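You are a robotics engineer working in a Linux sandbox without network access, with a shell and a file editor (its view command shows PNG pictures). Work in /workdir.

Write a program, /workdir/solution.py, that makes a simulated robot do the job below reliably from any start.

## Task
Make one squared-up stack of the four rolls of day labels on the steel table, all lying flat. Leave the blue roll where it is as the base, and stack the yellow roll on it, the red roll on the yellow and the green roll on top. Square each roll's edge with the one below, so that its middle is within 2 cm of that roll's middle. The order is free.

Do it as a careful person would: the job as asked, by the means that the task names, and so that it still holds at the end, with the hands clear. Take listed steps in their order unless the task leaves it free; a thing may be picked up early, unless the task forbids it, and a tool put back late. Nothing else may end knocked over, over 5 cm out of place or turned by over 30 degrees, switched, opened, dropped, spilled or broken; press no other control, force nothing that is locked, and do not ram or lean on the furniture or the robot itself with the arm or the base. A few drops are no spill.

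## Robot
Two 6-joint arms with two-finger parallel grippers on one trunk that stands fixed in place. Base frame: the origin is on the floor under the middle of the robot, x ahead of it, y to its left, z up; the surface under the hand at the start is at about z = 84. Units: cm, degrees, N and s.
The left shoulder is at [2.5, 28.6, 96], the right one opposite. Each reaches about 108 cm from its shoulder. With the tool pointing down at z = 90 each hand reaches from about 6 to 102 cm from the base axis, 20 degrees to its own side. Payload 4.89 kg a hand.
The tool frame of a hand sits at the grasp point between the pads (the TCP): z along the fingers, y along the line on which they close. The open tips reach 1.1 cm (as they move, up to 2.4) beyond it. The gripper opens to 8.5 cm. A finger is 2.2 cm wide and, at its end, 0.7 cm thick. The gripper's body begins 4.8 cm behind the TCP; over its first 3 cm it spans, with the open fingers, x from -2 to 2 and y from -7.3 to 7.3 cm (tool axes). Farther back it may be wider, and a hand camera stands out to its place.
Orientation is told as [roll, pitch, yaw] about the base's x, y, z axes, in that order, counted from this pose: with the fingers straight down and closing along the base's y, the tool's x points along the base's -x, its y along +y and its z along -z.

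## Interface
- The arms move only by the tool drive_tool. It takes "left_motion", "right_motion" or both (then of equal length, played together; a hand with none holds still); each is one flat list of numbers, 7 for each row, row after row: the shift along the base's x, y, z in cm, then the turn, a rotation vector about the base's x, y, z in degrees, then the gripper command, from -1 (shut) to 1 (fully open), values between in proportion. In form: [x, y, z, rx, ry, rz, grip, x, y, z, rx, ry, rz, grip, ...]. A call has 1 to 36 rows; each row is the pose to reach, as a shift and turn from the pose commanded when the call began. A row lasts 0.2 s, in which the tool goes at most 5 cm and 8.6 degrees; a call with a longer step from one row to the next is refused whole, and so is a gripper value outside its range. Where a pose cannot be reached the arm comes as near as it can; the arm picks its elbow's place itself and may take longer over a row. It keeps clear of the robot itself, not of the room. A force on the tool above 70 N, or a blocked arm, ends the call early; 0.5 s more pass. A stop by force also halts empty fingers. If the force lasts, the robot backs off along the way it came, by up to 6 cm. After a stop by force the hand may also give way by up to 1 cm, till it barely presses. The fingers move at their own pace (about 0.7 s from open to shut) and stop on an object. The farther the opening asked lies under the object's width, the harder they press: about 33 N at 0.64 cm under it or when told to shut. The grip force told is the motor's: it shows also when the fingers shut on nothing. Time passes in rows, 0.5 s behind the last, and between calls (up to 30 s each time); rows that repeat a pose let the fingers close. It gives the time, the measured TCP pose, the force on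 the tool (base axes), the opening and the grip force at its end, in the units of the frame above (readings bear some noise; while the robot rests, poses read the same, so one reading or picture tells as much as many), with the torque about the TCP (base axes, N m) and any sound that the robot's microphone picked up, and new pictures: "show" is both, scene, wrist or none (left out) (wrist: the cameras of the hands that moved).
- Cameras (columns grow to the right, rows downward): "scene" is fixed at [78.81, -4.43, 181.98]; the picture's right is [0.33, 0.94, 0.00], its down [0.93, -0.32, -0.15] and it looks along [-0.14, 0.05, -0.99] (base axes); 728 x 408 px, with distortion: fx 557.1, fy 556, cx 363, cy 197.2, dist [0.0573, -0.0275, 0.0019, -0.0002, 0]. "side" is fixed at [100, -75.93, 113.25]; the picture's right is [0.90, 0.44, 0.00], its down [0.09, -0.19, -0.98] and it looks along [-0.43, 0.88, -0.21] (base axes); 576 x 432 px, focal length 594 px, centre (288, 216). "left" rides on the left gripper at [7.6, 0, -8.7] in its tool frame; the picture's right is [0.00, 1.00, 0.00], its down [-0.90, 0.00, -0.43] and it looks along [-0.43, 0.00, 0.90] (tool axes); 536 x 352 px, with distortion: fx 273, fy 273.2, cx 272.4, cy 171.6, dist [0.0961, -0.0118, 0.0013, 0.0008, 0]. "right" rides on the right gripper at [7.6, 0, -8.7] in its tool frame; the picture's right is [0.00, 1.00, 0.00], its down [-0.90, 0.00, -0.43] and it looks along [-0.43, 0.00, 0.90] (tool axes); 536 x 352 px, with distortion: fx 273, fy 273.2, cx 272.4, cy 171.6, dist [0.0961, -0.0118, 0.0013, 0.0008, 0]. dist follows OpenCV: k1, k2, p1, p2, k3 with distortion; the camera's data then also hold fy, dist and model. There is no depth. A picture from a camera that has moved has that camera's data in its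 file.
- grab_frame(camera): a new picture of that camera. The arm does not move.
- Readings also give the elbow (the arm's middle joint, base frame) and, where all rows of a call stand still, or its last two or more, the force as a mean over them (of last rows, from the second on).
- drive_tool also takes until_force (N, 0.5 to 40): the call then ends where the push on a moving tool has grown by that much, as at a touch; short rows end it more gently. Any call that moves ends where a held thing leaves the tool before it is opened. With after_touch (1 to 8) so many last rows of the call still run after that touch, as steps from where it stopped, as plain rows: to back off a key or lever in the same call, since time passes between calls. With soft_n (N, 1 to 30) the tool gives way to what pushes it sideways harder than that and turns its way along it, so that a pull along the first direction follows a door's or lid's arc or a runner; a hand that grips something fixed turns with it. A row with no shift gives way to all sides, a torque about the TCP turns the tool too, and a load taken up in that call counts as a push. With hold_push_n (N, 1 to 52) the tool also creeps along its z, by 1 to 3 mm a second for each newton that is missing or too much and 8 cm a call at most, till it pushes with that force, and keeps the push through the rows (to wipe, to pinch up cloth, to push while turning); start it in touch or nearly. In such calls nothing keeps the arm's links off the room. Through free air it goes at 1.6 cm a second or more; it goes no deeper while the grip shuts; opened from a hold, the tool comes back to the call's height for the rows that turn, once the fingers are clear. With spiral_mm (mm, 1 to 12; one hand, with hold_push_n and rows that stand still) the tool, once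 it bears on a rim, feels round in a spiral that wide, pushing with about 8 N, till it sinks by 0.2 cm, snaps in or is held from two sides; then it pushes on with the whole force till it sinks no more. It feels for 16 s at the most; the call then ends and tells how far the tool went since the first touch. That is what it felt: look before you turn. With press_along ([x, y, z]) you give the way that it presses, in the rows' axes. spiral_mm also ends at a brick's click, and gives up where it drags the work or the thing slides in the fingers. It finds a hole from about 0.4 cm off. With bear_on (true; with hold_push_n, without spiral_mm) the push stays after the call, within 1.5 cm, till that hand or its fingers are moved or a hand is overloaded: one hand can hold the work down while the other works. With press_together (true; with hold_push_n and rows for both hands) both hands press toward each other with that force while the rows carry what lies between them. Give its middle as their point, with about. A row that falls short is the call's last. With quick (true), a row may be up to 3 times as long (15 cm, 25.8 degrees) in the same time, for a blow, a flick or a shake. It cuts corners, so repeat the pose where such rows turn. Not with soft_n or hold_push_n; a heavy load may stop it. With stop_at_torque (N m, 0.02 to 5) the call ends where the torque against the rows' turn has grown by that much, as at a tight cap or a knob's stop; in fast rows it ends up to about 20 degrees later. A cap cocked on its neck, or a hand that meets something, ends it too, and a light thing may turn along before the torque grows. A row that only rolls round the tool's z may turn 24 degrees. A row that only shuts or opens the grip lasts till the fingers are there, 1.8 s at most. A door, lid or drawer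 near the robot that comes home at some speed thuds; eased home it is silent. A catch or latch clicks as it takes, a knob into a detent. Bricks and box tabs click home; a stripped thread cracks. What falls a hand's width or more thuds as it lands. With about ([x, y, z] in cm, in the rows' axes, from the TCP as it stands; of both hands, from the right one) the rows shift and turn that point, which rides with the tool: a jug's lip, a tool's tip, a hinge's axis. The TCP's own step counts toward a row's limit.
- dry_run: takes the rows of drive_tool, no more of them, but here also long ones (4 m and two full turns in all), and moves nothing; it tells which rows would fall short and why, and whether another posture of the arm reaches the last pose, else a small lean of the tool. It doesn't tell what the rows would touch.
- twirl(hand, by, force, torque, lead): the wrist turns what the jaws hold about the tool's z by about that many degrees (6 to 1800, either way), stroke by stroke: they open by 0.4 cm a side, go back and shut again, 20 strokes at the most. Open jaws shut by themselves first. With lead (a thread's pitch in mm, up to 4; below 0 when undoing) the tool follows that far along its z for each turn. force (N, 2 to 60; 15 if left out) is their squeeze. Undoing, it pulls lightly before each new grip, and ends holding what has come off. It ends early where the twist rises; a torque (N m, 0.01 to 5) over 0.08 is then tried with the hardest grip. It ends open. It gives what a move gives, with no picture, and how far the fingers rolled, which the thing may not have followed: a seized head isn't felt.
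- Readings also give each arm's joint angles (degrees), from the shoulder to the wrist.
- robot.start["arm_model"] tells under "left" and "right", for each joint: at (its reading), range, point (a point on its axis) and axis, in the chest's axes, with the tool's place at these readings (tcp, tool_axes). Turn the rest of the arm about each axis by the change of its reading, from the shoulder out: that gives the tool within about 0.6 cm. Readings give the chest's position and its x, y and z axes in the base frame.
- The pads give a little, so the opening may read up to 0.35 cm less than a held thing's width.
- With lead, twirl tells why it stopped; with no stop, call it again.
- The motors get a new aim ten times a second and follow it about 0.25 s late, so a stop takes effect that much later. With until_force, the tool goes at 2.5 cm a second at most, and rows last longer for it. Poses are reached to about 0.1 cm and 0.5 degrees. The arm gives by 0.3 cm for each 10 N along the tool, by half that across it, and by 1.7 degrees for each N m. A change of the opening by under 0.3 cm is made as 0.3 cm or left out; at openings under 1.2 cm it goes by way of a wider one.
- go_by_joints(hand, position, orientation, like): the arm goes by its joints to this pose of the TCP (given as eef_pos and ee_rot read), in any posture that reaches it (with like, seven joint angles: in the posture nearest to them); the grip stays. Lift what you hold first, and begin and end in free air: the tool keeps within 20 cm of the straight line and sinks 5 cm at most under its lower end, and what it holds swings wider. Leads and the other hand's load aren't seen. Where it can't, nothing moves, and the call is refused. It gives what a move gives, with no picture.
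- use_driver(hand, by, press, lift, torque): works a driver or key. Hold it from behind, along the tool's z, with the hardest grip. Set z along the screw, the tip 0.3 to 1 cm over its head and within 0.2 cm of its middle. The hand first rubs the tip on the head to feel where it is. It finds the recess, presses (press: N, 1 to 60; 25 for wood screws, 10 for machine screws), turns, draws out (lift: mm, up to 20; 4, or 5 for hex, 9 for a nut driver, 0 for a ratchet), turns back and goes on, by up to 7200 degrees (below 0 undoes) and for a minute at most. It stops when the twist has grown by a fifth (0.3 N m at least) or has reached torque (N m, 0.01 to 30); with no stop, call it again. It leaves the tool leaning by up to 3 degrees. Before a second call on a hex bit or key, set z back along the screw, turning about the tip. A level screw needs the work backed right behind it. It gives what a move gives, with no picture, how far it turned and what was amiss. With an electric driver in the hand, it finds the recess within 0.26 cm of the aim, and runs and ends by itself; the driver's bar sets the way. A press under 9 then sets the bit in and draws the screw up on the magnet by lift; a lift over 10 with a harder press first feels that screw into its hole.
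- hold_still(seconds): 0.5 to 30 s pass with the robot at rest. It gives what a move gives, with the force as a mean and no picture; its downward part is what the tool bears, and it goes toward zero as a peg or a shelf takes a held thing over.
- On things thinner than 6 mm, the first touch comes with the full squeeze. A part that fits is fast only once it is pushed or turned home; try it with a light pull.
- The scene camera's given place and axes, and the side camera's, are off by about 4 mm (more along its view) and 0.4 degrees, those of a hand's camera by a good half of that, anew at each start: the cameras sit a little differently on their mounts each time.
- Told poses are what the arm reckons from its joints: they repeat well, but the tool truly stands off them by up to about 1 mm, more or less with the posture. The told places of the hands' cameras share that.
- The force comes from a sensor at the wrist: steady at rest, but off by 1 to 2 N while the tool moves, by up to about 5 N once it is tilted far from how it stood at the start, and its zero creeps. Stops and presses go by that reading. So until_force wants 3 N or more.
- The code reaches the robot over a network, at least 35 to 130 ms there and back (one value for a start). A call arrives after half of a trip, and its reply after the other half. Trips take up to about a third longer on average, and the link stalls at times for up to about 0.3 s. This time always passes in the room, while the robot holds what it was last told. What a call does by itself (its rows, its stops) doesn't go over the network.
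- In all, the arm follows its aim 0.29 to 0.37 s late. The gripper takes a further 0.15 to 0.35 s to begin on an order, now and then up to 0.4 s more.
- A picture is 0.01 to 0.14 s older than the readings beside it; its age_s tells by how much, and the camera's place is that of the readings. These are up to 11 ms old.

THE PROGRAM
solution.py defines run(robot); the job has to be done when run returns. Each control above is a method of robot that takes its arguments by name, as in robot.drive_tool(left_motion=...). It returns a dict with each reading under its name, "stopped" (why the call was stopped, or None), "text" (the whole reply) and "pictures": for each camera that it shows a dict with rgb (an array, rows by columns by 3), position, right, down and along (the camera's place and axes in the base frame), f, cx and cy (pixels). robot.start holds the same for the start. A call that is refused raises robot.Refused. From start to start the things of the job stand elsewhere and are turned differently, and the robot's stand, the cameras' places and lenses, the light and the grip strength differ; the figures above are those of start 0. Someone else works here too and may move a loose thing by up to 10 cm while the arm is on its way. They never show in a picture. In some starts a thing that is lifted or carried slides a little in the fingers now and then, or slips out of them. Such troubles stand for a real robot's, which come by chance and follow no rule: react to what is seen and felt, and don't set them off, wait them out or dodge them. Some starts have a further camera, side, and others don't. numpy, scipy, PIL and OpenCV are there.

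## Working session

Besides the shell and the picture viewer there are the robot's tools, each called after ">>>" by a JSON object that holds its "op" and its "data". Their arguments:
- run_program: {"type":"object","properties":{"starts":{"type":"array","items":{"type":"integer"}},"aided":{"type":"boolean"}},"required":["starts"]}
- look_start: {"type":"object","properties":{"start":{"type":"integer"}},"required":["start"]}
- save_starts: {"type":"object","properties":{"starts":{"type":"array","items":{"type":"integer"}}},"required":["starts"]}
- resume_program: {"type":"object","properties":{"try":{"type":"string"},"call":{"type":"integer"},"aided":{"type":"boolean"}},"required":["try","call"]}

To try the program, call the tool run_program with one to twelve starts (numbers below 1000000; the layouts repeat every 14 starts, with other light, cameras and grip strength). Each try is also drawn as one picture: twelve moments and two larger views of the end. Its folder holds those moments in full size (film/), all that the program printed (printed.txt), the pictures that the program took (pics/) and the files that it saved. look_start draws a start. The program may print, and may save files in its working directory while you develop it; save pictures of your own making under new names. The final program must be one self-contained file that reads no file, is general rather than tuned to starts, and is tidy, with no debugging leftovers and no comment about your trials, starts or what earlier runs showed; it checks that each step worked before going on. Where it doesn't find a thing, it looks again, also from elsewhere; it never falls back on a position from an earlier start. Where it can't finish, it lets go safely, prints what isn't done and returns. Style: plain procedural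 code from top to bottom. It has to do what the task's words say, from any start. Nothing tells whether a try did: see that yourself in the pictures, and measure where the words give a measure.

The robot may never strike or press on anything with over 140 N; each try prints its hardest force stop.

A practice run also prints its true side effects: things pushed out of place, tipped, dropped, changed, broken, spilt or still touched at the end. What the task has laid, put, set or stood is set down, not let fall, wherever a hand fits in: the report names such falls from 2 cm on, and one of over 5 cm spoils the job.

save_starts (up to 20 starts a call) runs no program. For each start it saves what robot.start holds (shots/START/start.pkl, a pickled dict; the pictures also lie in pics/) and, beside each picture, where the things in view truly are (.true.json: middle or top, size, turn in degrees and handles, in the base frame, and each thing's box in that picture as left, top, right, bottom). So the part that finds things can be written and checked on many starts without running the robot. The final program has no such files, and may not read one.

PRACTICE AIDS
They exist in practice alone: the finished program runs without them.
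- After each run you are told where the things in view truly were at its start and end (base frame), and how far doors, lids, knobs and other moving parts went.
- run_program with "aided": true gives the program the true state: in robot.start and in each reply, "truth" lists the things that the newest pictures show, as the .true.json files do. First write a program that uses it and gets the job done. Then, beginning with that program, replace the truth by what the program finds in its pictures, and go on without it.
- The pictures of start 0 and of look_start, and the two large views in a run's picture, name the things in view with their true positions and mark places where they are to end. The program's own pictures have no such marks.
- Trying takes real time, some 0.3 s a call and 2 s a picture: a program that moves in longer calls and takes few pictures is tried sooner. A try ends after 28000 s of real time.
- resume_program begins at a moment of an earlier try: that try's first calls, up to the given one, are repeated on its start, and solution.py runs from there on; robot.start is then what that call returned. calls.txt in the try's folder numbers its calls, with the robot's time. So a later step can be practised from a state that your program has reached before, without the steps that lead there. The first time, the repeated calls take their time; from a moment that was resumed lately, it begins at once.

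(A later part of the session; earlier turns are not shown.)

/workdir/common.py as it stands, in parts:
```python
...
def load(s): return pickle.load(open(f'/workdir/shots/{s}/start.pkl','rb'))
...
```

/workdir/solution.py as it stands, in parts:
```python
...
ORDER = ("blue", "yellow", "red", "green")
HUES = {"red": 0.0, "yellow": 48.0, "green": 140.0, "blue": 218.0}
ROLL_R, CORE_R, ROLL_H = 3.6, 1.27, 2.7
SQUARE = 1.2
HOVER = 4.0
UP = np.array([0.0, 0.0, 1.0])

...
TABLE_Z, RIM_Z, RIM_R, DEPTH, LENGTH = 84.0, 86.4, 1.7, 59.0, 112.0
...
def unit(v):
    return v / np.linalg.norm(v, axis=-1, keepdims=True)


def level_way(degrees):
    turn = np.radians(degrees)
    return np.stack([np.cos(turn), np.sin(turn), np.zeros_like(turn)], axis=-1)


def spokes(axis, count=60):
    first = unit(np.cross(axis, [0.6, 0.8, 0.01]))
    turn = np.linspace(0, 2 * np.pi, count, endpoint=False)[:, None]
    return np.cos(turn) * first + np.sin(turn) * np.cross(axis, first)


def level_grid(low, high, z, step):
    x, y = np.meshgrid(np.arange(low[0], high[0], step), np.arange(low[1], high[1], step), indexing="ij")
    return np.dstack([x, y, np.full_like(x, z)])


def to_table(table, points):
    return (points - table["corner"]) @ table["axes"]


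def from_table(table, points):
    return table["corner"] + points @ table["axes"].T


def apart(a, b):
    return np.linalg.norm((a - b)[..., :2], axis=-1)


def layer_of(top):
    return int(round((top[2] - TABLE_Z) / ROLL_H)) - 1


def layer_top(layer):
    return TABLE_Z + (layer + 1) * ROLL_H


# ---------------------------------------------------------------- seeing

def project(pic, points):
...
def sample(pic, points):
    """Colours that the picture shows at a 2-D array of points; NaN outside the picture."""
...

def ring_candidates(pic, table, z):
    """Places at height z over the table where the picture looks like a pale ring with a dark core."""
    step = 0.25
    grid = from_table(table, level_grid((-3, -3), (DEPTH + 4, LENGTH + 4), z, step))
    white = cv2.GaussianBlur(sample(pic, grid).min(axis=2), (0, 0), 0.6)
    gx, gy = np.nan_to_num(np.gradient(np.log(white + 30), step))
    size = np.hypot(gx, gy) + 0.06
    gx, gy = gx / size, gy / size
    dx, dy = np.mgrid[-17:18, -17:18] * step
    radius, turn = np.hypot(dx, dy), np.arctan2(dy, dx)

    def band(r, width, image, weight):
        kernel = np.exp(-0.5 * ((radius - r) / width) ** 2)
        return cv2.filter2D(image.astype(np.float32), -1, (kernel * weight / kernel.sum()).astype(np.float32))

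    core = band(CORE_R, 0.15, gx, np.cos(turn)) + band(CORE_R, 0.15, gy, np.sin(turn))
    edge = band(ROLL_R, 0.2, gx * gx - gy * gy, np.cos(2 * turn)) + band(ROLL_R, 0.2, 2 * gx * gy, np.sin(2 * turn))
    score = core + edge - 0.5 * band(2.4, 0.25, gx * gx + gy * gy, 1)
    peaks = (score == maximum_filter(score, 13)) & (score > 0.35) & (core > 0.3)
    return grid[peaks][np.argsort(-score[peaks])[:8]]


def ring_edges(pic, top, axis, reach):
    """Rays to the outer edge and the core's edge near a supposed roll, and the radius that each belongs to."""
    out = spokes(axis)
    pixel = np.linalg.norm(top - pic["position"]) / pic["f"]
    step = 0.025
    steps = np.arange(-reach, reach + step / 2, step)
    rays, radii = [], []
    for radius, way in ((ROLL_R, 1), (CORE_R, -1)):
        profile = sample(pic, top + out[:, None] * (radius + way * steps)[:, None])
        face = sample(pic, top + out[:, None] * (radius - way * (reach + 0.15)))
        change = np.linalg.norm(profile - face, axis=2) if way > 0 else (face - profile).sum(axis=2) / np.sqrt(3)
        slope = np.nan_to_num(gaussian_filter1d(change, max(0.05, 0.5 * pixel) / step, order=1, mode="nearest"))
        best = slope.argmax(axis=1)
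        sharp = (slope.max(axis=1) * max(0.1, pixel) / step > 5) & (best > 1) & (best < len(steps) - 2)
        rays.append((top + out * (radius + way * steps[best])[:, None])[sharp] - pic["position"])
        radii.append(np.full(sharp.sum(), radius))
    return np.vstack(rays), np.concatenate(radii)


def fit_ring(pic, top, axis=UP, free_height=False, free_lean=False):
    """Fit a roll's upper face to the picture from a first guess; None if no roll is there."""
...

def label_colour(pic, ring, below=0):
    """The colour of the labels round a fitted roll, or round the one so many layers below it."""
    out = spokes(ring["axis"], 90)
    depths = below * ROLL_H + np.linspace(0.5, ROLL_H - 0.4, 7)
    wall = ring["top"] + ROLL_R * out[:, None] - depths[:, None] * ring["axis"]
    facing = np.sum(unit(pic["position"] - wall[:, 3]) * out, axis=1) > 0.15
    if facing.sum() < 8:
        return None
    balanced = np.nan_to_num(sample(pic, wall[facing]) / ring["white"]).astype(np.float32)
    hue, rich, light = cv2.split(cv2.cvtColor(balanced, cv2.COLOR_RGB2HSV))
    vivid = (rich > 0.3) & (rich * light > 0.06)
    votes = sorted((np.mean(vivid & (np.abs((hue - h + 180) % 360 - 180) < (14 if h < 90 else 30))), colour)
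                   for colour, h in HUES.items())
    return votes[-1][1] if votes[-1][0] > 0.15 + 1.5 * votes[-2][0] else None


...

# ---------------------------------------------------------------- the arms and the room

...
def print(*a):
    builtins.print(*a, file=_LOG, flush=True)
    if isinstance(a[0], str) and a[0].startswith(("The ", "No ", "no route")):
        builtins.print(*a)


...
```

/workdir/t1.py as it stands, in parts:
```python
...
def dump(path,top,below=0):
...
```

>>> {"op": "run_program", "data": {"starts": [7,8,9,10,11,12,13], "aided": true}}

```text
start 7: the program ran to its end; ended at 177 s after 63 calls; force stops 0; side effects: none; picture: runs/007_start7/film.png
truly, at the start (base frame, cm): tuesday label roll middle [80.4, -47.8, 85.3], turned -2.0 degrees; monday label roll middle [74.6, 10.0, 85.3], turned 161.0 degrees; wednesday label roll middle [93.2, 15.4, 85.3], turned 32.0 degrees; friday label roll middle [103.2, -26.9, 85.3], turned 99.0 degrees
truly, at the end (base frame, cm): tuesday label roll middle [74.7, 10.0, 88.0], turned -2.0 degrees; monday label roll middle [74.6, 10.0, 85.3], turned 161.0 degrees; wednesday label roll middle [74.7, 10.0, 90.7], turned 32.0 degrees; friday label roll middle [74.7, 10.0, 93.4], turned 100.0 degrees

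start 8: the program ran to its end; ended at 176 s after 65 calls; force stops 0; side effects: none; picture: runs/007_start8/film.png
truly, at the start (base frame, cm): tuesday label roll middle [82.8, -42.4, 85.3], turned -30.0 degrees; monday label roll middle [76.9, 12.5, 85.3], turned 43.0 degrees; wednesday label roll middle [96.2, 27.3, 85.3], turned 91.0 degrees; friday label roll middle [93.3, 4.6, 85.3], turned 166.0 degrees
truly, at the end (base frame, cm): tuesday label roll middle [76.8, 12.5, 88.0], turned -29.0 degrees; monday label roll middle [76.9, 12.5, 85.3], turned 43.0 degrees; wednesday label roll middle [76.9, 12.4, 90.7], turned 95.0 degrees; friday label roll middle [76.9, 12.5, 93.4], turned 160.0 degrees

start 9: the program ran to its end; ended at 242 s after 89 calls; force stops 0; side effects: none; picture: runs/007_start9/film.png
truly, at the start (base frame, cm): tuesday label roll middle [69.1, -33.3, 85.3], turned -116.0 degrees; monday label roll middle [70.5, -9.2, 85.3], turned 124.0 degrees; wednesday label roll middle [77.1, 14.2, 85.3], turned 93.0 degrees; friday label roll middle [97.4, -14.0, 85.3], turned 19.0 degrees
truly, at the end (base frame, cm): tuesday label roll middle [70.6, -9.3, 88.0], turned -105.0 degrees; monday label roll middle [70.5, -9.2, 85.3], turned 124.0 degrees; wednesday label roll middle [70.6, -9.2, 90.7], turned 94.0 degrees; friday label roll middle [70.6, -9.2, 93.4], turned 23.0 degrees
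truly, parts that move: dishwasher lift door slides from 0 (shut) to 440 (open) mm: 0 at the start, 0 to 0 on the way, 0 at the end
The green roll slipped out of the fingers.

start 10: the program ran to its end; ended at 170 s after 64 calls; force stops 0; side effects: none; picture: runs/007_start10/film.png
truly, at the start (base frame, cm): tuesday label roll middle [81.4, -24.1, 85.3], turned -83.0 degrees; monday label roll middle [64.4, 4.4, 85.3], turned -121.0 degrees; wednesday label roll middle [80.5, 43.0, 85.3], turned 64.0 degrees; friday label roll middle [82.7, 16.5, 85.3], turned -77.0 degrees
truly, at the end (base frame, cm): tuesday label roll middle [64.4, 4.4, 88.0], turned -83.0 degrees; monday label roll middle [64.4, 4.4, 85.3], turned -121.0 degrees; wednesday label roll middle [64.4, 4.4, 90.7], turned 68.0 degrees; friday label roll middle [64.4, 4.4, 93.4], turned -77.0 degrees
truly, parts that move: dishwasher lift door slides from 0 (shut) to 440 (open) mm: 0 at the start, 0 to 0 on the way, 0 at the end

start 11: the program ran to its end; ended at 146 s after 60 calls; force stops 0; side effects: none; picture: runs/007_start11/film.png
truly, at the start (base frame, cm): tuesday label roll middle [79.1, -40.1, 85.3], turned -94.0 degrees; monday label roll middle [89.9, -26.7, 85.3], turned -132.0 degrees; wednesday label roll middle [78.5, 10.4, 85.3], turned 66.0 degrees; friday label roll middle [92.9, 4.8, 85.3], turned 124.0 degrees
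truly, at the end (base frame, cm): tuesday label roll middle [89.9, -26.7, 88.0], turned -94.0 degrees; monday label roll middle [89.9, -26.7, 85.3], turned -132.0 degrees; wednesday label roll middle [89.9, -26.6, 90.7], turned 67.0 degrees; friday label roll middle [89.9, -26.6, 93.4], turned 119.0 degrees

start 12: the program ran to its end; ended at 206 s after 80 calls; force stops 0; side effects: none; picture: runs/007_start12/film.png
truly, at the start (base frame, cm): tuesday label roll middle [56.0, 35.4, 85.3], turned 40.0 degrees; monday label roll middle [81.0, 23.8, 85.3], turned 109.0 degrees; wednesday label roll middle [61.8, 49.6, 85.3], turned 14.0 degrees; friday label roll middle [99.9, 30.2, 85.3], turned -148.0 degrees
truly, at the end (base frame, cm): tuesday label roll middle [81.1, 23.7, 88.0], turned 47.0 degrees; monday label roll middle [81.0, 23.8, 85.3], turned 109.0 degrees; wednesday label roll middle [81.1, 23.6, 90.7], turned 14.0 degrees; friday label roll middle [81.0, 23.6, 93.4], turned -148.0 degrees
truly, parts that move: dishwasher lift door slides from 0 (shut) to 440 (open) mm: 0 at the start, 0 to 0 on the way, 0 at the end
The yellow roll slipped out of the fingers.

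start 13: the program ran to its end; ended at 659 s after 243 calls; force stops 0; side effects: none; picture: runs/007_start13/film.png
truly, at the start (base frame, cm): tuesday label roll middle [63.8, -24.4, 85.3], turned -155.0 degrees; monday label roll middle [95.2, -18.6, 85.3], turned 164.0 degrees; wednesday label roll middle [63.2, 10.9, 85.3], turned 167.0 degrees; friday label roll middle [105.3, 10.8, 85.3], turned 58.0 degrees
truly, at the end (base frame, cm): tuesday label roll middle [95.1, -18.6, 88.0], turned -161.0 degrees; monday label roll middle [95.2, -18.6, 85.3], turned 164.0 degrees; wednesday label roll middle [95.2, -18.6, 90.7], turned 179.0 degrees; friday label roll middle [95.1, -18.6, 93.4], turned -95.0 degrees
truly, parts that move: dishwasher lift door slides from 0 (shut) to 440 (open) mm: 0 at the start, 0 to 0 on the way, 0 at the end
The yellow roll slipped out of the fingers.
The red roll slipped out of the fingers.
The red roll slipped out of the fingers.
The green roll slipped out of the fingers.
The green roll slipped out of the fingers.
The green roll slipped out of the fingers.
The green roll slipped out of the fingers.
```

```bash
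cd /workdir && ls runs/007_start13 | head -5; f=$(find runs/007_start13 -name log.txt); grep -n -B5 "slipped" $f | cut -c1-230 | grep -v "ring\|PIC"; grep "grip \|plan" $f | cut -c1-130
```

```text
calls.txt
film
film.png
log.txt
pics
39-    67.4 right to [ 63.1 -24.8  89.8 185.  -20. ] err [-0.03 -0.04 -0.06  0.03 -0.  ] F [0.6, -0.7, 0.5] w 8.52 g 0.1   
40-    69.5 right to [ 63.7 -24.7  86.4 185.  -20. ] err [-0.    0.04  0.    0.03 -0.  ] F [0.8, -0.1, 0.3] w 8.52 g 0.1 {'until_force': 5}  
41-    71.5 right to [ 63.7 -24.7  86.4 185.  -20. ] err [ 0.   -0.05  0.04 -0.14 -0.1 ] F [0.5, -0.5, 0.3] w 7.04 g 36.9   
42-    73.0 right to [ 63.7 -24.7  90.4 185.  -20. ] err [-0.02 -0.03 -0.05 -0.17  0.2 ] F [0.2, -1.2, -0.5] w 7.04 g 36.6   
43-    75.0 right to [ 99.2 -18.5  93.1 185.  -20. ] err [-24.69  -4.33  -1.87  -0.2    0.5 ] F [0.9, -0.9, 0.4] w 1.76 g 1.6  stopped in row 7 (right hand): the held thing left the tool; the commanded pose is now the measured one
44:The yellow roll slipped out of the fingers.
--
107-   180.9 right to [ 63.2  10.6  86.4 194.9 -20.1] err [0.   0.   0.03 0.01 0.  ] F [0.4, -1.5, 2.7] w 7.2 g 36.3   
108-   182.3 right to [ 63.2  10.6  90.4 195.  -20. ] err [-0.02  0.05 -0.06  0.27 -0.1 ] F [0.1, -0.6, -0.4] w 6.0 g 1.3  stopped in row 4 (right hand): the held thing left the tool; the commanded pose is now the measured one 
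109-   187.3 right to [ 98.9 -17.9  95.8 195.  -20. ] err [ 0.04 -0.   -0.03  0.3  -0.1 ] F [0.3, -0.9, -0.1] w 0.0 g 29.3   
112:The red roll slipped out of the fingers.
--
140-   247.8 right to [ 62.6  10.2  89.8 195.  -20. ] err [ 0.03  0.05 -0.03  0.26 -0.  ] F [-0.8, -0.8, 0.3] w 8.52 g 0.0   
141-   249.9 right to [ 63.2  10.3  86.4 195.  -20. ] err [ 0.02  0.   -0.03  0.23 -0.  ] F [0.2, -0.4, 0.4] w 8.52 g 0.1 {'until_force': 5}  
142-   251.8 right to [ 63.2  10.4  86.4 195.2 -20. ] err [-0.06 -0.01  0.1  -0.07 -0.  ] F [0.4, -1.1, 0.8] w 7.12 g 36.6   
143-   253.3 right to [ 63.2  10.3  90.4 195.  -20. ] err [ 0.03 -0.01 -0.06  0.17 -0.  ] F [-0.2, -0.8, -1.1] w 7.12 g 36.3   
144-   256.5 right to [ 99.  -17.9  95.8 195.  -20. ] err [-13.14  10.39  -2.04  -0.3   -0.  ] F [0.4, -0.9, -0.1] w 2.64 g 1.9  stopped in row 13 (right hand): the held thing left the tool; the commanded pose is now the measured 
145:The red roll slipped out of the fingers.
--
212-   grip [ 0.3  -0.18 -0.14] [ 0.27  0.   -0.22] [50.1 50.  -0.2] [0.82 1.   0.98 0.22]
213-   389.9 left to [ 66.4  -1.8  90.4 230.   50. ] err [ 0.39  0.49  0.02 -0.15  0.1 ] F [1.3, 2.7, 0.0] w 6.08 g 0.1  stopped in row 8 (left hand): the held thing left the tool; the commanded pose is now the measured one 
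214-   392.3 left to [ 76.1   9.4  90.4 230.   50. ] err [-0.02 -0.04  0.01 -0.12  0.2 ] F [1.1, 2.6, -0.5] w 0.0 g 27.4   
217:The green roll slipped out of the fingers.
--
244-   447.5 right to [ 71.9   4.3  90.4 195.  -30. ] err [-0.01  0.02 -0.03 -0.   -0.1 ] F [0.0, -1.8, 0.0] w 6.04 g 0.1  stopped in row 4 (right hand): the held thing left the tool; the commanded pose is now the measured one 
245-   449.4 right to [ 71.9   4.3  98.5 195.  -30.1] err [0.   0.01 0.01 0.   0.  ] F [-0.5, -1.8, -0.8] w 0.0 g 29.8   
246-   453.3 right to [ 98.3 -18.3  98.5 190.  -30. ] err [-0.05 -0.01  0.01 -0.1   0.1 ] F [0.4, -1.0, 0.2] w 0.0 g 29.8   
249:The green roll slipped out of the fingers.
--
272-   501.6 right to [ 70.9   3.8  89.8 190.  -30. ] err [-0.02 -0.04  0.01  0.3   0.1 ] F [0.3, -1.2, 0.0] w 8.52 g 0.1   
273-   503.7 right to [ 71.8   4.   86.4 190.  -30. ] err [ 0.03  0.04 -0.04 -0.15  0.1 ] F [0.5, -1.0, 0.4] w 8.52 g 0.1 {'until_force': 5}  
274-   505.6 right to [ 71.9   4.   86.4 189.9 -29.9] err [-0.01 -0.01  0.02 -0.    0.  ] F [0.7, -1.4, 0.6] w 7.08 g 36.7   
275-   507.1 right to [ 71.8   4.   90.4 190.  -30. ] err [ 0.04  0.04 -0.03 -0.25  0.1 ] F [0.5, -1.1, -1.5] w 7.08 g 36.5   
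276-   508.9 right to [ 71.9   4.   98.5 189.7 -29.9] err [-0.1  -0.02 -0.15  0.05 -0.1 ] F [0.6, -1.1, -0.5] w 5.0 g 2.3  stopped in row 6 (right hand): the held thing left the tool; the commanded pose is now the measured one 
277:The green roll slipped out of the fingers.
--
300-   552.4 right to [ 71.6   3.2  90.4 200.  -30. ] err [-0.01  0.05 -0.06 -0.1   0.3 ] F [-0.2, -0.8, 0.1] w 5.76 g 1.8  stopped in row 4 (right hand): the held thing left the tool; the commanded pose is now the measured one 
301-   554.3 right to [ 71.6   3.2  98.5 199.9 -29.7] err [-0.01 -0.01  0.02 -0.    0.  ] F [0.0, -0.9, 0.1] w 0.0 g 23.4   
302-   558.2 right to [ 98.4 -18.3  98.5 190.  -30. ] err [ 0.01 -0.03  0.    0.2   0.1 ] F [0.2, -0.4, -0.6] w 0.0 g 23.1   
305:The green roll slipped out of the fingers.
plan yellow blue [ 95.0978229  -18.86791955  86.7       ] (np.float64(1.6841908251757012), 'right', {'axis': array([-0.34202014,  
plan yellow blue [ 95.07565463 -18.91659033  86.7       ] (np.float64(1.6547821992390357), 'right', {'axis': array([-0.34202014,  
   grip [-0.12 -0.28 -0.12] [-0.11  0.   -0.3 ] [-20.4 -20.    0. ] [0.68 1.   0.95 0.48]
plan red yellow [ 95.00935504 -18.91087006  89.4       ] (np.float64(2.276126669409464), 'right', {'axis': array([-0.34202014,  0.
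plan red yellow [ 95.06796155 -18.94408606  89.4       ] (np.float64(2.3314490224137305), 'right', {'axis': array([-0.34202014,  0
plan red yellow [ 95.06796155 -18.94408606  89.4       ] (np.float64(1.5701841905058265), 'right', {'axis': array([-0.5      ,  0.
   grip [-0.02 -0.31 -0.14] [-0.14  0.   -0.23] [-30.3 -30.   -0.2] [0.45 1.   0.84 0.52]
plan green None [66.5 -2.  84. ] (np.float64(4.446534633386047), 'left', {'axis': array([ 0.76604444,  0.        , -0.64278761]), 
   grip [ 0.3  -0.18 -0.14] [ 0.27  0.   -0.22] [50.1 50.  -0.2] [0.82 1.   0.98 0.22]
plan green red [ 95.07063162 -18.87458784  92.1       ] (np.float64(1.6077442897183973), 'right', {'axis': array([-0.5      ,  0. 
plan green red [ 95.09679135 -18.89096445  92.1       ] (np.float64(1.6067866060851197), 'right', {'axis': array([-0.5      ,  0. 
plan green red [ 95.09679135 -18.89096445  92.1       ] (np.float64(1.6044368838214722), 'right', {'axis': array([-0.5      ,  0. 
plan green red [ 95.09367874 -18.8668696   92.1       ] (np.float64(1.6034832862473385), 'right', {'axis': array([-0.5      ,  0. 
   grip [-0.   -0.24  0.02] [-0.14  0.   -0.23] [-28.5 -30.   -0.1] [0.48 0.98 0.84 0.55]
```

```bash
cd /workdir && cat > an.py <<'E'
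import sys,glob,pickle,numpy as np
import solution as S
np.set_printoptions(suppress=True,precision=2,linewidth=200)
for d in sys.argv[1:]:
    print('==',d); last={}
    for f in sorted(glob.glob(d+'/rec*.pkl')):
        r=pickle.load(open(f,'rb'))
        for c,t in r['truth'].items():
            p=np.array(t['centre']); held=r['grip'] and r['grip']['colour']==c and r.get('width',0)>6.5
            if held:
                loc=(p-r['pose'][:3])@r['axes']; g=r['grip']; exp=g['top']-1.35*g['axis']
                print(f[-7:-4],f"{r['time']:.0f}",'  held',c,'off',(loc-exp).round(2),'tilt',t['tilt'],'pose',r['pose'][3:].round(0))
                last[c]=None
            elif c not in last: last[c]=p
            elif last[c] is None or np.linalg.norm(last[c]-p)>0.25:
                print(f[-7:-4],f"{r['time']:.0f}",c,last[c],'->',p,'tilt',t['tilt']); last[c]=p
E
python3 an.py runs/007_start*
```

```text
== runs/007_start10
008 58   held yellow off [ 0.2  -0.02 -0.04] tilt 0 pose [205.  -0.]
009 72 yellow None -> [64.4  4.4 88. ] tilt 0
012 104   held red off [0.01 0.06 0.05] tilt 0 pose [110.  20.]
013 119 red None -> [64.4  4.4 90.7] tilt 0
016 142   held green off [ 0.15 -0.    0.05] tilt 0 pose [160.   0.]
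017 157 green None -> [64.4  4.4 93.4] tilt 0
== runs/007_start11
006 44   held yellow off [0.03 0.08 0.08] tilt 1 pose [180. -10.]
007 55 yellow None -> [ 89.9 -26.7  88. ] tilt 0
010 80   held red off [-0.02  0.1   0.06] tilt 1 pose [205. -10.]
011 92 red None -> [ 89.9 -26.6  90.7] tilt 0
014 119   held green off [0.11 0.13 0.04] tilt 0 pose [185. -30.]
015 132 green None -> [ 89.9 -26.6  93.4] tilt 0
== runs/007_start12
013 102   held yellow off [ 0.05  0.02 -0.04] tilt 0 pose [180.  -0.]
014 115 yellow None -> [81.1 23.7 88. ] tilt 0
017 140   held red off [ 0.01 -0.01 -0.05] tilt 0 pose [180.  -0.]
018 154 red None -> [81.1 23.6 90.7] tilt 0
021 178   held green off [ 0.01 -0.01  0.06] tilt 0 pose [180. -20.]
022 192 green None -> [81.  23.6 93.4] tilt 0
== runs/007_start13
010 83 yellow [ 63.8 -24.4  85.3] -> [ 67.9 -23.9  85.3] tilt 0
019 151   held yellow off [-0.1  -0.01  0.04] tilt 0 pose [190. -20.]
020 162 yellow None -> [ 95.1 -18.6  88. ] tilt 0
023 187 red [63.2 10.9 85.3] -> [63.2 10.6 85.3] tilt 0
031 265 red [63.2 10.6 85.3] -> [79.7 -2.5 85.3] tilt 0
038 328   held red off [-0.05 -0.02  0.02] tilt 0 pose [190. -30.]
039 342 red None -> [ 95.2 -18.6  90.7] tilt 0
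042 386   held green off [ 0.08 -0.03 -0.01] tilt 0 pose [230.  50.]
043 392 green None -> [71.9  4.6 85.3] tilt 0
050 453 green [71.9  4.6 85.3] -> [71.9  4.3 85.3] tilt 0
057 517 green [71.9  4.3 85.3] -> [71.6  3.5 85.3] tilt 0
070 634   held green off [-0.08  0.07  0.17] tilt 2 pose [190. -30.]
071 646 green None -> [ 95.1 -18.6  93.4] tilt 0
== runs/007_start7
007 59   held yellow off [ 0.2  -0.02  0.03] tilt 0 pose [265. -10.]
008 71 yellow None -> [74.6 10.  88. ] tilt 0
011 101   held red off [ 0.11 -0.03  0.01] tilt 0 pose [165. -10.]
012 114 red None -> [74.6 10.  90.7] tilt 0
015 146   held green off [ 0.23 -0.01 -0.17] tilt 0 pose [205. -30.]
016 162 green None -> [74.7 10.  93.4] tilt 0
== runs/007_start8
007 66   held yellow off [ 0.37  0.05 -0.07] tilt 0 pose [205. -20.]
008 79 yellow None -> [76.8 12.5 88. ] tilt 0
011 110   held red off [-0.25 -0.01  0.16] tilt 0 pose [170. -10.]
012 125 red None -> [76.9 12.4 90.7] tilt 0
015 151   held green off [-0.04 -0.05  0.04] tilt 0 pose [170. -20.]
016 164 green None -> [76.9 12.5 93.4] tilt 0
== runs/007_start9
008 65   held yellow off [-0.24 -0.03  0.69] tilt 1 pose [190.  -0.]
009 77 yellow None -> [70.5 -9.2 88. ] tilt 0
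012 105   held red off [-0.05  0.05  0.06] tilt 0 pose [200.   0.]
013 116 red None -> [70.6 -9.2 90.7] tilt 0
023 214   held green off [-0.17  0.03  0.07] tilt 1 pose [195. -20.]
024 228 green None -> [70.6 -9.2 93.4] tilt 0
```

```bash
cd /workdir && grep -c "grip not seen" runs/007_start*/log.txt; cat > t2.py <<'E'
import sys,glob,pickle,numpy as np,cv2
ims=[]
for f in sorted(glob.glob('runs/007_start*/rec*.pkl')):
    r=pickle.load(open(f,'rb'))
    if r['grip'] and r.get('width',0)>6.5 and (round(r['pose'][4]) in(-30,50,20) or 'start9' in f and r['grip']['colour']=='yellow' or 'start8' in f):
        im=r['pic']['rgb'][...,::-1].copy(); cv2.putText(im,f[8:]+' %d'%round(r['pose'][4]),(4,14),0,.45,(0,0,255),1); ims.append(cv2.resize(im,(402,264)))
ims=ims[:9]
while len(ims)%3: ims.append(ims[0]*0)
cv2.imwrite('pics/o.png',np.vstack([np.hstack(ims[i:i+3]) for i in range(0,len(ims),3)]))
E
python3 t2.py
```

```text
runs/007_start10/log.txt:0
runs/007_start11/log.txt:0
runs/007_start12/log.txt:0
runs/007_start13/log.txt:0
runs/007_start7/log.txt:0
runs/007_start8/log.txt:0
runs/007_start9/log.txt:0
```

View /workdir/pics/o.png

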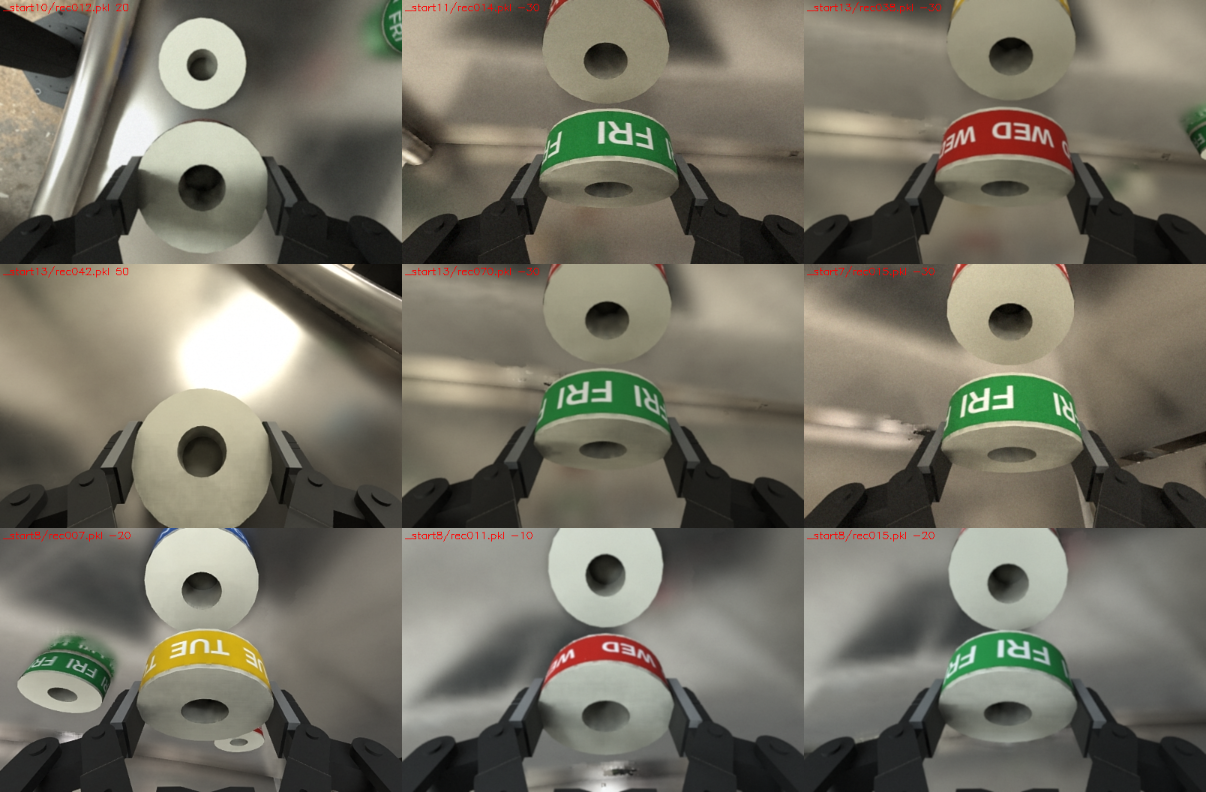

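```bash
cd /workdir && cp solution.py v1.py && python3 - <<'E'
s=open('v1.py').read()
def between(a,b): 
    i=s.index(a); j=s.index(b,i); return s[i:j]
def swap(a,b,new):
    global s
    old=between(a,b); s=s.replace(old,new)

s=s.replace('''HUES = {"red": 0.0, "yellow": 48.0, "green": 140.0, "blue": 218.0}
ROLL_R, CORE_R, ROLL_H = 3.6, 1.27, 2.7
SQUARE = 1.2
HOVER = 4.0
''','''HUES = {"red": (346, 14), "yellow": (35, 62), "green": (110, 170), "blue": (195, 250)}
ROLL_R, CORE_R, ROLL_H = 3.6, 1.27, 2.7
SQUARE = 1.3
HOVER = 4.0
GRID = 0.25
MAX_MOVES = 40
''')
s=s.replace('''def to_table(table, points):''','''def plane_grid(middle, axis, half):
    first, second = spokes(axis, 4)[:2]
    steps = np.arange(-half, half, GRID)
    return middle + steps[:, None, None] * first + steps[:, None] * second


def to_table(table, points):''')
s=s.replace('''def apart(a, b):''','''def table_grid(table, z):
    return from_table(table, level_grid((-3, -3), (DEPTH + 4, LENGTH + 4), z, GRID))


def inside_rims(table, points):
    return to_table(table, points[..., :3])[..., :2].min(axis=-1)


def apart(a, b):''')
s=s.replace('''def layer_of(top):''','''def is_flat(roll):
    return roll["axis"][2] > 0.98


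def layer_of(top):''')

swap('def ring_candidates','def ring_edges','''def ring_candidates(pic, grid):
    """Points of a flat grid at which the picture looks like a pale ring with a dark core, as (score, point)."""
    white = cv2.GaussianBlur(sample(pic, grid).min(axis=2), (0, 0), 0.6)
    gx, gy = np.nan_to_num(np.gradient(np.log(white + 30), GRID))
    size = np.hypot(gx, gy) + 0.06
    gx, gy = gx / size, gy / size
    dx, dy = np.mgrid[-17:18, -17:18] * GRID
    radius, turn = np.hypot(dx, dy), np.arctan2(dy, dx)

    def band(r, width, image, weight):
        kernel = np.exp(-0.5 * ((radius - r) / width) ** 2)
        return cv2.filter2D(image.astype(np.float32), -1, (kernel * weight / kernel.sum()).astype(np.float32))

    core = band(CORE_R, 0.15, gx, np.cos(turn)) + band(CORE_R, 0.15, gy, np.sin(turn))
    edge = band(ROLL_R, 0.2, gx * gx - gy * gy, np.cos(2 * turn)) + band(ROLL_R, 0.2, 2 * gx * gy, np.sin(2 * turn))
    score = core + edge - 0.5 * band(2.4, 0.25, gx * gx + gy * gy, 1)
    peaks = (score == maximum_filter(score, 13)) & (score > 0.35) & (core > 0.3)
    return sorted(zip(score[peaks], grid[peaks]), key=lambda peak: -peak[0])[:8]


''')

swap('def label_colour','# ---------------------------------------------------------------- the arms','''def ring_near(pic, middle, axes):
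    """The best fit of a roll's face near a point, trying these axes; None if there is none."""
    guesses = [(score, top, axis) for axis in axes if axis @ unit(pic["position"] - middle) > 0.2
               for score, top in ring_candidates(pic, plane_grid(middle, axis, 11)) if np.linalg.norm(top - middle) < 8]
    guesses = sorted(guesses, key=lambda guess: -guess[0])[:5] + [(0, middle, axes[0])]
    fits = [fit_ring(pic, top, axis, free_height=True, free_lean=True) for _, top, axis in guesses]
    return max(filter(None, fits), key=lambda ring: ring["quality"], default=None)


def labels_at(pic, points, white):
    """For each colour in turn, which of these points show it."""
    balanced = np.nan_to_num(sample(pic, points) / white).astype(np.float32)
    hue, rich, light = cv2.split(cv2.cvtColor(balanced, cv2.COLOR_RGB2HSV))
    vivid = (rich > 0.3) & (rich * light > 0.06)
    return np.array([vivid & ((hue - low) % 360 < (high - low) % 360) for low, high in map(HUES.get, ORDER)])


def near_wall(pic, roll, depths):
    """Offsets from a roll's top to points of its wall, at these depths, on the side that faces the camera."""
    out = spokes(roll["axis"], 72)
    facing = np.sum(unit(pic["position"] - roll["top"] - ROLL_R * out) * out, axis=1) > 0.15
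    return (ROLL_R * out[facing, None] - np.array(depths)[:, None] * roll["axis"]).reshape(-1, 3)


def label_colour(pic, ring):
    wall = near_wall(pic, ring, np.linspace(0.5, ROLL_H - 0.4, 7))
    if len(wall) < 50:
        return None
    shares = labels_at(pic, ring["top"] + wall[None], ring["white"]).mean(axis=(1, 2))
    return ORDER[shares.argmax()] if shares.max() > 0.15 + 1.5 * np.sort(shares)[-2] else None


def roll_below(pic, upper):
    """The roll under a flat one, placed by where its labels show; None if they do not show well."""
    band, above = near_wall(pic, upper, np.linspace(0.4, ROLL_H - 0.4, 5)), near_wall(pic, upper, [-0.3, -0.7])
    slant = apart(pic["position"], upper["top"]) / (pic["position"] - upper["top"])[2]
    if layer_of(upper["top"]) < 1 or not is_flat(upper) or slant < 0.55 or len(band) < 80:
        return None
    shifts = level_grid((-4, -4), (4.1, 4.1), -ROLL_H, GRID).reshape(-1, 1, 3)
    hits, misses = (labels_at(pic, upper["top"] + shifts + wall, upper["white"]).mean(axis=2) for wall in (band, above))
    score = hits - 0.5 * misses - 0.02 * apart(shifts[:, 0], 0)
    score[[colour in upper["stack"] for colour in ORDER]] = 0
    which, where = np.unravel_index(score.argmax(), score.shape)
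    if score.max() < 0.45:
        return None
    return dict(upper, top=upper["top"] + shifts[where, 0], colour=ORDER[which], stack=upper["stack"] + [ORDER[which]], range=np.inf, score=score.max())


def label_patches(pic, table):
    """For each colour that shows over the table, the place where it shows most."""
    grid = table_grid(table, TABLE_Z + ROLL_R)
    steel = sample(pic, grid).reshape(-1, 3)
    steel = steel[np.isfinite(steel[:, 0])]
    patches = {}
    if len(steel):
        for colour, shown in zip(ORDER, labels_at(pic, grid, 1.3 * np.median(steel, axis=0))):
            share = cv2.GaussianBlur(shown.astype(np.float32), (0, 0), 1.5 / GRID)
            if share.max() > 0.2:
                patches[colour] = grid.reshape(-1, 3)[share.argmax()]
    return patches


def is_resting(ring):
    """Whether a fitted roll could lie there: flat at a whole layer, or else with its lowest edge on something."""
    lowest = ring["top"][2] - ROLL_H * ring["axis"][2] - ROLL_R * np.linalg.norm(ring["axis"][:2])
    return TABLE_Z - 1.2 < lowest < layer_top(len(ORDER) - 2) + 1.2 and ring["axis"][2] > -0.3


def rings_in(pic, table, layers, leaning):
    """The rolls whose faces show in a hand's picture; leaning lists those that are known not to lie flat."""
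    found = [ring_near(pic, roll["top"], [roll["axis"]]) for roll in leaning]
    for layer in layers:
        for _, guess in ring_candidates(pic, table_grid(table, layer_top(layer))):
            found.append(fit_ring(pic, guess, free_height=True))
            if found[-1] is None or found[-1]["quality"] < 2.9:
                found.append(fit_ring(pic, guess, free_height=True, free_lean=True))
    rings = best_rings(pic, found)
    for colour, patch in label_patches(pic, table).items():
        if not any(ring["quality"] > 2.6 and (ring["colour"] == colour or apart(ring["top"], patch) < 12 and layer_of(ring["top"]) > 0 and is_flat(ring)) for ring in rings):
            found.append(ring_near(pic, patch, LEANS))
    return best_rings(pic, found)


def best_rings(pic, fits):
    """Of several fits to one roll keep the best, favouring flat ones, and read its colour."""
    fits = [dict(ring, colour=label_colour(pic, ring), range=np.linalg.norm(ring["top"] - pic["position"]))
            for ring in fits if ring and is_resting(ring) and (ring["axis"][2] == 1 or is_flat(ring) or ring["quality"] > 2.4)]
    kept = []
    for ring in sorted(fits, key=lambda r: -r["quality"] - 0.15 * (r["axis"][2] > 0.99999) - 0.2 * bool(r["colour"])):
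        sight = unit(ring["top"] - pic["position"])
        if ring["range"] < 60 and all(np.linalg.norm(np.cross(other["top"] - pic["position"], sight)) > 2.5 for other in kept):
            kept.append(ring)
    return kept


''')
s=s.replace('''# ---------------------------------------------------------------- seeing
''','''LEANS = [UP * np.cos(lean) + level_way(way) * np.sin(lean) for lean in np.radians([30, 50, 70, 90]) for way in np.arange(0.0, 360, 20)]

# ---------------------------------------------------------------- seeing
''')
open('v2.py','w').write(s)
E
cat > t3.py <<'E'
# offline: ring detection + roll_below + in-hand fit on the recorded pictures
import sys,glob,pickle,time,numpy as np,importlib
from multiprocessing import Pool
S=importlib.import_module(sys.argv[1])
np.set_printoptions(suppress=True,precision=2,linewidth=200)
def one(f):
    r=pickle.load(open(f,'rb')); out=[]
    if r['camera']=='scene' or not r['truth']: return out
    pic=r['pic']; t0=time.process_time()
    T={c:np.array(t['centre'])+[0,0,1.35] for c,t in r['truth'].items()}
    top=max([S.layer_of(t) for t in T.values()]+[0])
    rings=S.rings_in(pic,r['table'],range(min(top+2,4)),[])
    out.append(('time',f,time.process_time()-t0))
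    for g in rings:
        if r['grip'] and np.linalg.norm(g['top']-r['pose'][:3])<2.5: continue
        c=min(T,key=lambda c:np.linalg.norm(T[c]-g['top'])); e=g['top']-T[c]
        out.append(('ring',f,c,g['colour'],e,g['axis'][2],g['range'],g['quality']))
        g=dict(g,stack=[c]); g['top']=g['top'].copy(); g['top'][2]=S.layer_top(S.layer_of(g['top']))
        while True:
            b=S.roll_below(pic,g)
            if b is None: break
            out.append(('below',f,b['colour'],(b['top']-T[b['colour']]) if b['colour'] in T else None,b['top']-g['top'],b['score'],g['range'])); g=b
    return out
if __name__=='__main__':
    fs=sorted(sum([glob.glob(a+'/rec*.pkl') for a in sys.argv[2:]],[]))
    with Pool(8) as p: res=sum(p.map(one,fs),[])
    pickle.dump(res,open('t3.pkl','wb'))
    print('time',np.percentile([r[2] for r in res if r[0]=='time'],[50,90,100]))
    R=[r for r in res if r[0]=='ring']; print(len(R),'rings; unnamed',sum(r[3] is None for r in R))
    for r in R:
        if (r[3] and r[3]!=r[2]) or np.linalg.norm(r[4])>1.0 or r[5]<0.98: print(r)
    B=[r for r in res if r[0]=='below']; print(len(B),'below; offsets',np.percentile([np.linalg.norm(b[4][:2]) for b in B],[50,90,100]),'score',np.percentile([b[5] for b in B],[0,10,50,90]))
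    for b in B:
        if b[3] is None or np.linalg.norm(b[3])>0.9 or np.linalg.norm(b[4][:2])>0.7: print(b)
E
nproc; time python3 t3.py v2 runs/007_start*
```

```text
2
time [2.57 3.8  6.34]
205 rings; unnamed 33
('ring', 'runs/007_start13/rec021.pkl', 'green', 'green', array([-1.86, -0.43,  0.16]), np.float64(0.9999999941706158), np.float64(54.08383142236024), np.float64(2.783333333333333))
('ring', 'runs/007_start13/rec037.pkl', 'green', 'green', array([-1.03, -0.67, -0.08]), np.float64(0.9999999988294825), np.float64(40.093304505182864), np.float64(2.4))
62 below; offsets [0.   1.01 4.16] score [0.47 0.68 0.86 0.94]
('below', 'runs/007_start11/rec016.pkl', 'blue', array([-1.34,  0.22,  2.75]), array([-1.25,  0.  , -2.7 ]), np.float64(0.9134615384615384), inf)
('below', 'runs/007_start11/rec016.pkl', 'yellow', array([ 1.16,  0.22, -2.65]), array([ 2.5,  0. , -2.7]), np.float64(0.8666666666666666), inf)
('below', 'runs/007_start13/rec055.pkl', 'yellow', array([-0.86,  0.07,  0.05]), array([-0.75,  0.25, -2.7 ]), np.float64(0.8975219450324914), np.float64(42.6494786626141))
('below', 'runs/007_start13/rec072.pkl', 'blue', array([-1.8 , -0.51,  2.75]), array([-1.25, -0.25, -2.7 ]), np.float64(0.8860433639704975), inf)
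('below', 'runs/007_start13/rec072.pkl', 'yellow', array([ 1.05, -0.26, -2.65]), array([ 2.75,  0.25, -2.7 ]), np.float64(0.8447731949140638), inf)
('below', 'runs/007_start7/rec017.pkl', 'yellow', array([-1.08, -0.63,  2.75]), array([-1.25, -0.75, -2.7 ]), np.float64(0.7169990866796196), np.float64(32.00967821268559))
('below', 'runs/007_start7/rec017.pkl', 'blue', array([-0.98, -0.63,  2.75]), array([ 0. ,  0. , -2.7]), np.float64(0.824), inf)
('below', 'runs/007_start7/rec017.pkl', 'red', array([ 2.42,  1.62, -5.35]), array([ 3.5 ,  2.25, -2.7 ]), np.float64(0.7417834151145337), inf)
('below', 'runs/007_start8/rec016.pkl', 'blue', array([-1.1 ,  0.23,  2.75]), array([-1.  ,  0.25, -2.7 ]), np.float64(0.7430208355082754), inf)
real	4m1.733s
user	7m45.133s
sys	0m4.645s
```

```bash
cd /workdir && python3 - <<'E'
s=open('v2.py').read()
s=s.replace('''    slant = apart(pic["position"], upper["top"]) / (pic["position"] - upper["top"])[2]
    if layer_of(upper["top"]) < 1 or not is_flat(upper) or slant < 0.55 or len(band) < 80:''','''    slant = (apart(pic["position"], upper["top"]) - ROLL_R) / ((pic["position"] - upper["top"])[2] + ROLL_H)
    if layer_of(upper["top"]) < 1 or not is_flat(upper) or slant < 0.6:''')
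s=s.replace('- 0.02 * apart(shifts[:, 0], 0)','- 0.1 * apart(shifts[:, 0], 0)')
open('v2.py','w').write(s)
E
cat > t4.py <<'E'
import sys,glob,pickle,time,numpy as np,importlib
S=importlib.import_module(sys.argv[1])
np.set_printoptions(suppress=True,precision=2,linewidth=200)
for f in sorted(sum([glob.glob(a+'/rec*.pkl') for a in sys.argv[2:]],[])):
    r=pickle.load(open(f,'rb'))
    if r['camera']=='scene' or not r['truth']: continue
    T={c:np.array(t['centre'])+[0,0,1.35] for c,t in r['truth'].items() if not (r['grip'] and r['grip']['colour']==c)}
    if not T: continue
    c=max(T,key=lambda c:T[c][2])
    if T[c][2]<88 or np.linalg.norm(T[c]-r['pic']['position'])>50: continue
    g=S.fit_ring(r['pic'],T[c],free_height=True)
    if not g: continue
    g=dict(g,stack=[c]); g['top'][2]=S.layer_top(S.layer_of(g['top'])); line=[]
    while True:
        b=S.roll_below(r['pic'],g)
        if b is None: break
        tr=(T[b['colour']]-T[g['stack'][-1]]) if b['colour'] in T and g['stack'][-1] in T else np.zeros(3)
        line.append(f"{b['colour']} {(b['top']-g['top']-tr)[:2]} {b['score']:.2f}"); g=b
    d=r['pic']['position']-T[c]
    if line or np.hypot(*d[:2])/d[2]>0.7: print(f[5:],c,'rng %.0f slant %.0f'%(np.linalg.norm(d),np.degrees(np.arctan2(np.hypot(*d[:2]),d[2]))),line)
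E
python3 t4.py v2 runs/007_start*
```

```text
007_start10/rec018.pkl green rng 32 slant 38 []
007_start11/rec014.pkl red rng 13 slant 37 []
007_start11/rec015.pkl green rng 19 slant 46 ['red [0. 0.] 0.90']
007_start11/rec016.pkl green rng 32 slant 38 []
007_start12/rec022.pkl green rng 19 slant 37 []
007_start12/rec023.pkl green rng 32 slant 38 []
007_start13/rec020.pkl yellow rng 19 slant 38 []
007_start13/rec027.pkl yellow rng 30 slant 41 ['blue [-0.35  0.  ] 0.95']
007_start13/rec033.pkl yellow rng 30 slant 42 ['blue [-0.35  0.  ] 0.96']
007_start13/rec036.pkl yellow rng 34 slant 72 ['blue [-0.1  0. ] 0.89']
007_start13/rec038.pkl yellow rng 13 slant 37 []
007_start13/rec039.pkl red rng 19 slant 46 ['yellow [-0.15  0.  ] 0.79']
007_start13/rec050.pkl red rng 13 slant 37 []
007_start13/rec055.pkl red rng 43 slant 80 ['yellow [-0.15  0.  ] 0.89', 'blue [-0.1  0. ] 0.93']
007_start13/rec062.pkl red rng 13 slant 37 []
007_start13/rec070.pkl red rng 13 slant 37 []
007_start13/rec071.pkl green rng 19 slant 45 ['red [-0.1  0. ] 0.73']
007_start13/rec072.pkl green rng 32 slant 38 []
007_start7/rec015.pkl red rng 13 slant 36 []
007_start7/rec016.pkl green rng 19 slant 45 ['red [0. 0.] 0.85']
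007_start7/rec017.pkl green rng 32 slant 38 []
007_start8/rec008.pkl yellow rng 19 slant 36 []
007_start8/rec016.pkl green rng 20 slant 37 []
007_start8/rec017.pkl green rng 32 slant 38 []
007_start9/rec019.pkl red rng 29 slant 47 ['yellow [-0.25  0.1 ] 0.88', 'blue [ 0.1 -0.1] 0.94']
007_start9/rec024.pkl green rng 20 slant 38 []
007_start9/rec025.pkl green rng 32 slant 38 []
```

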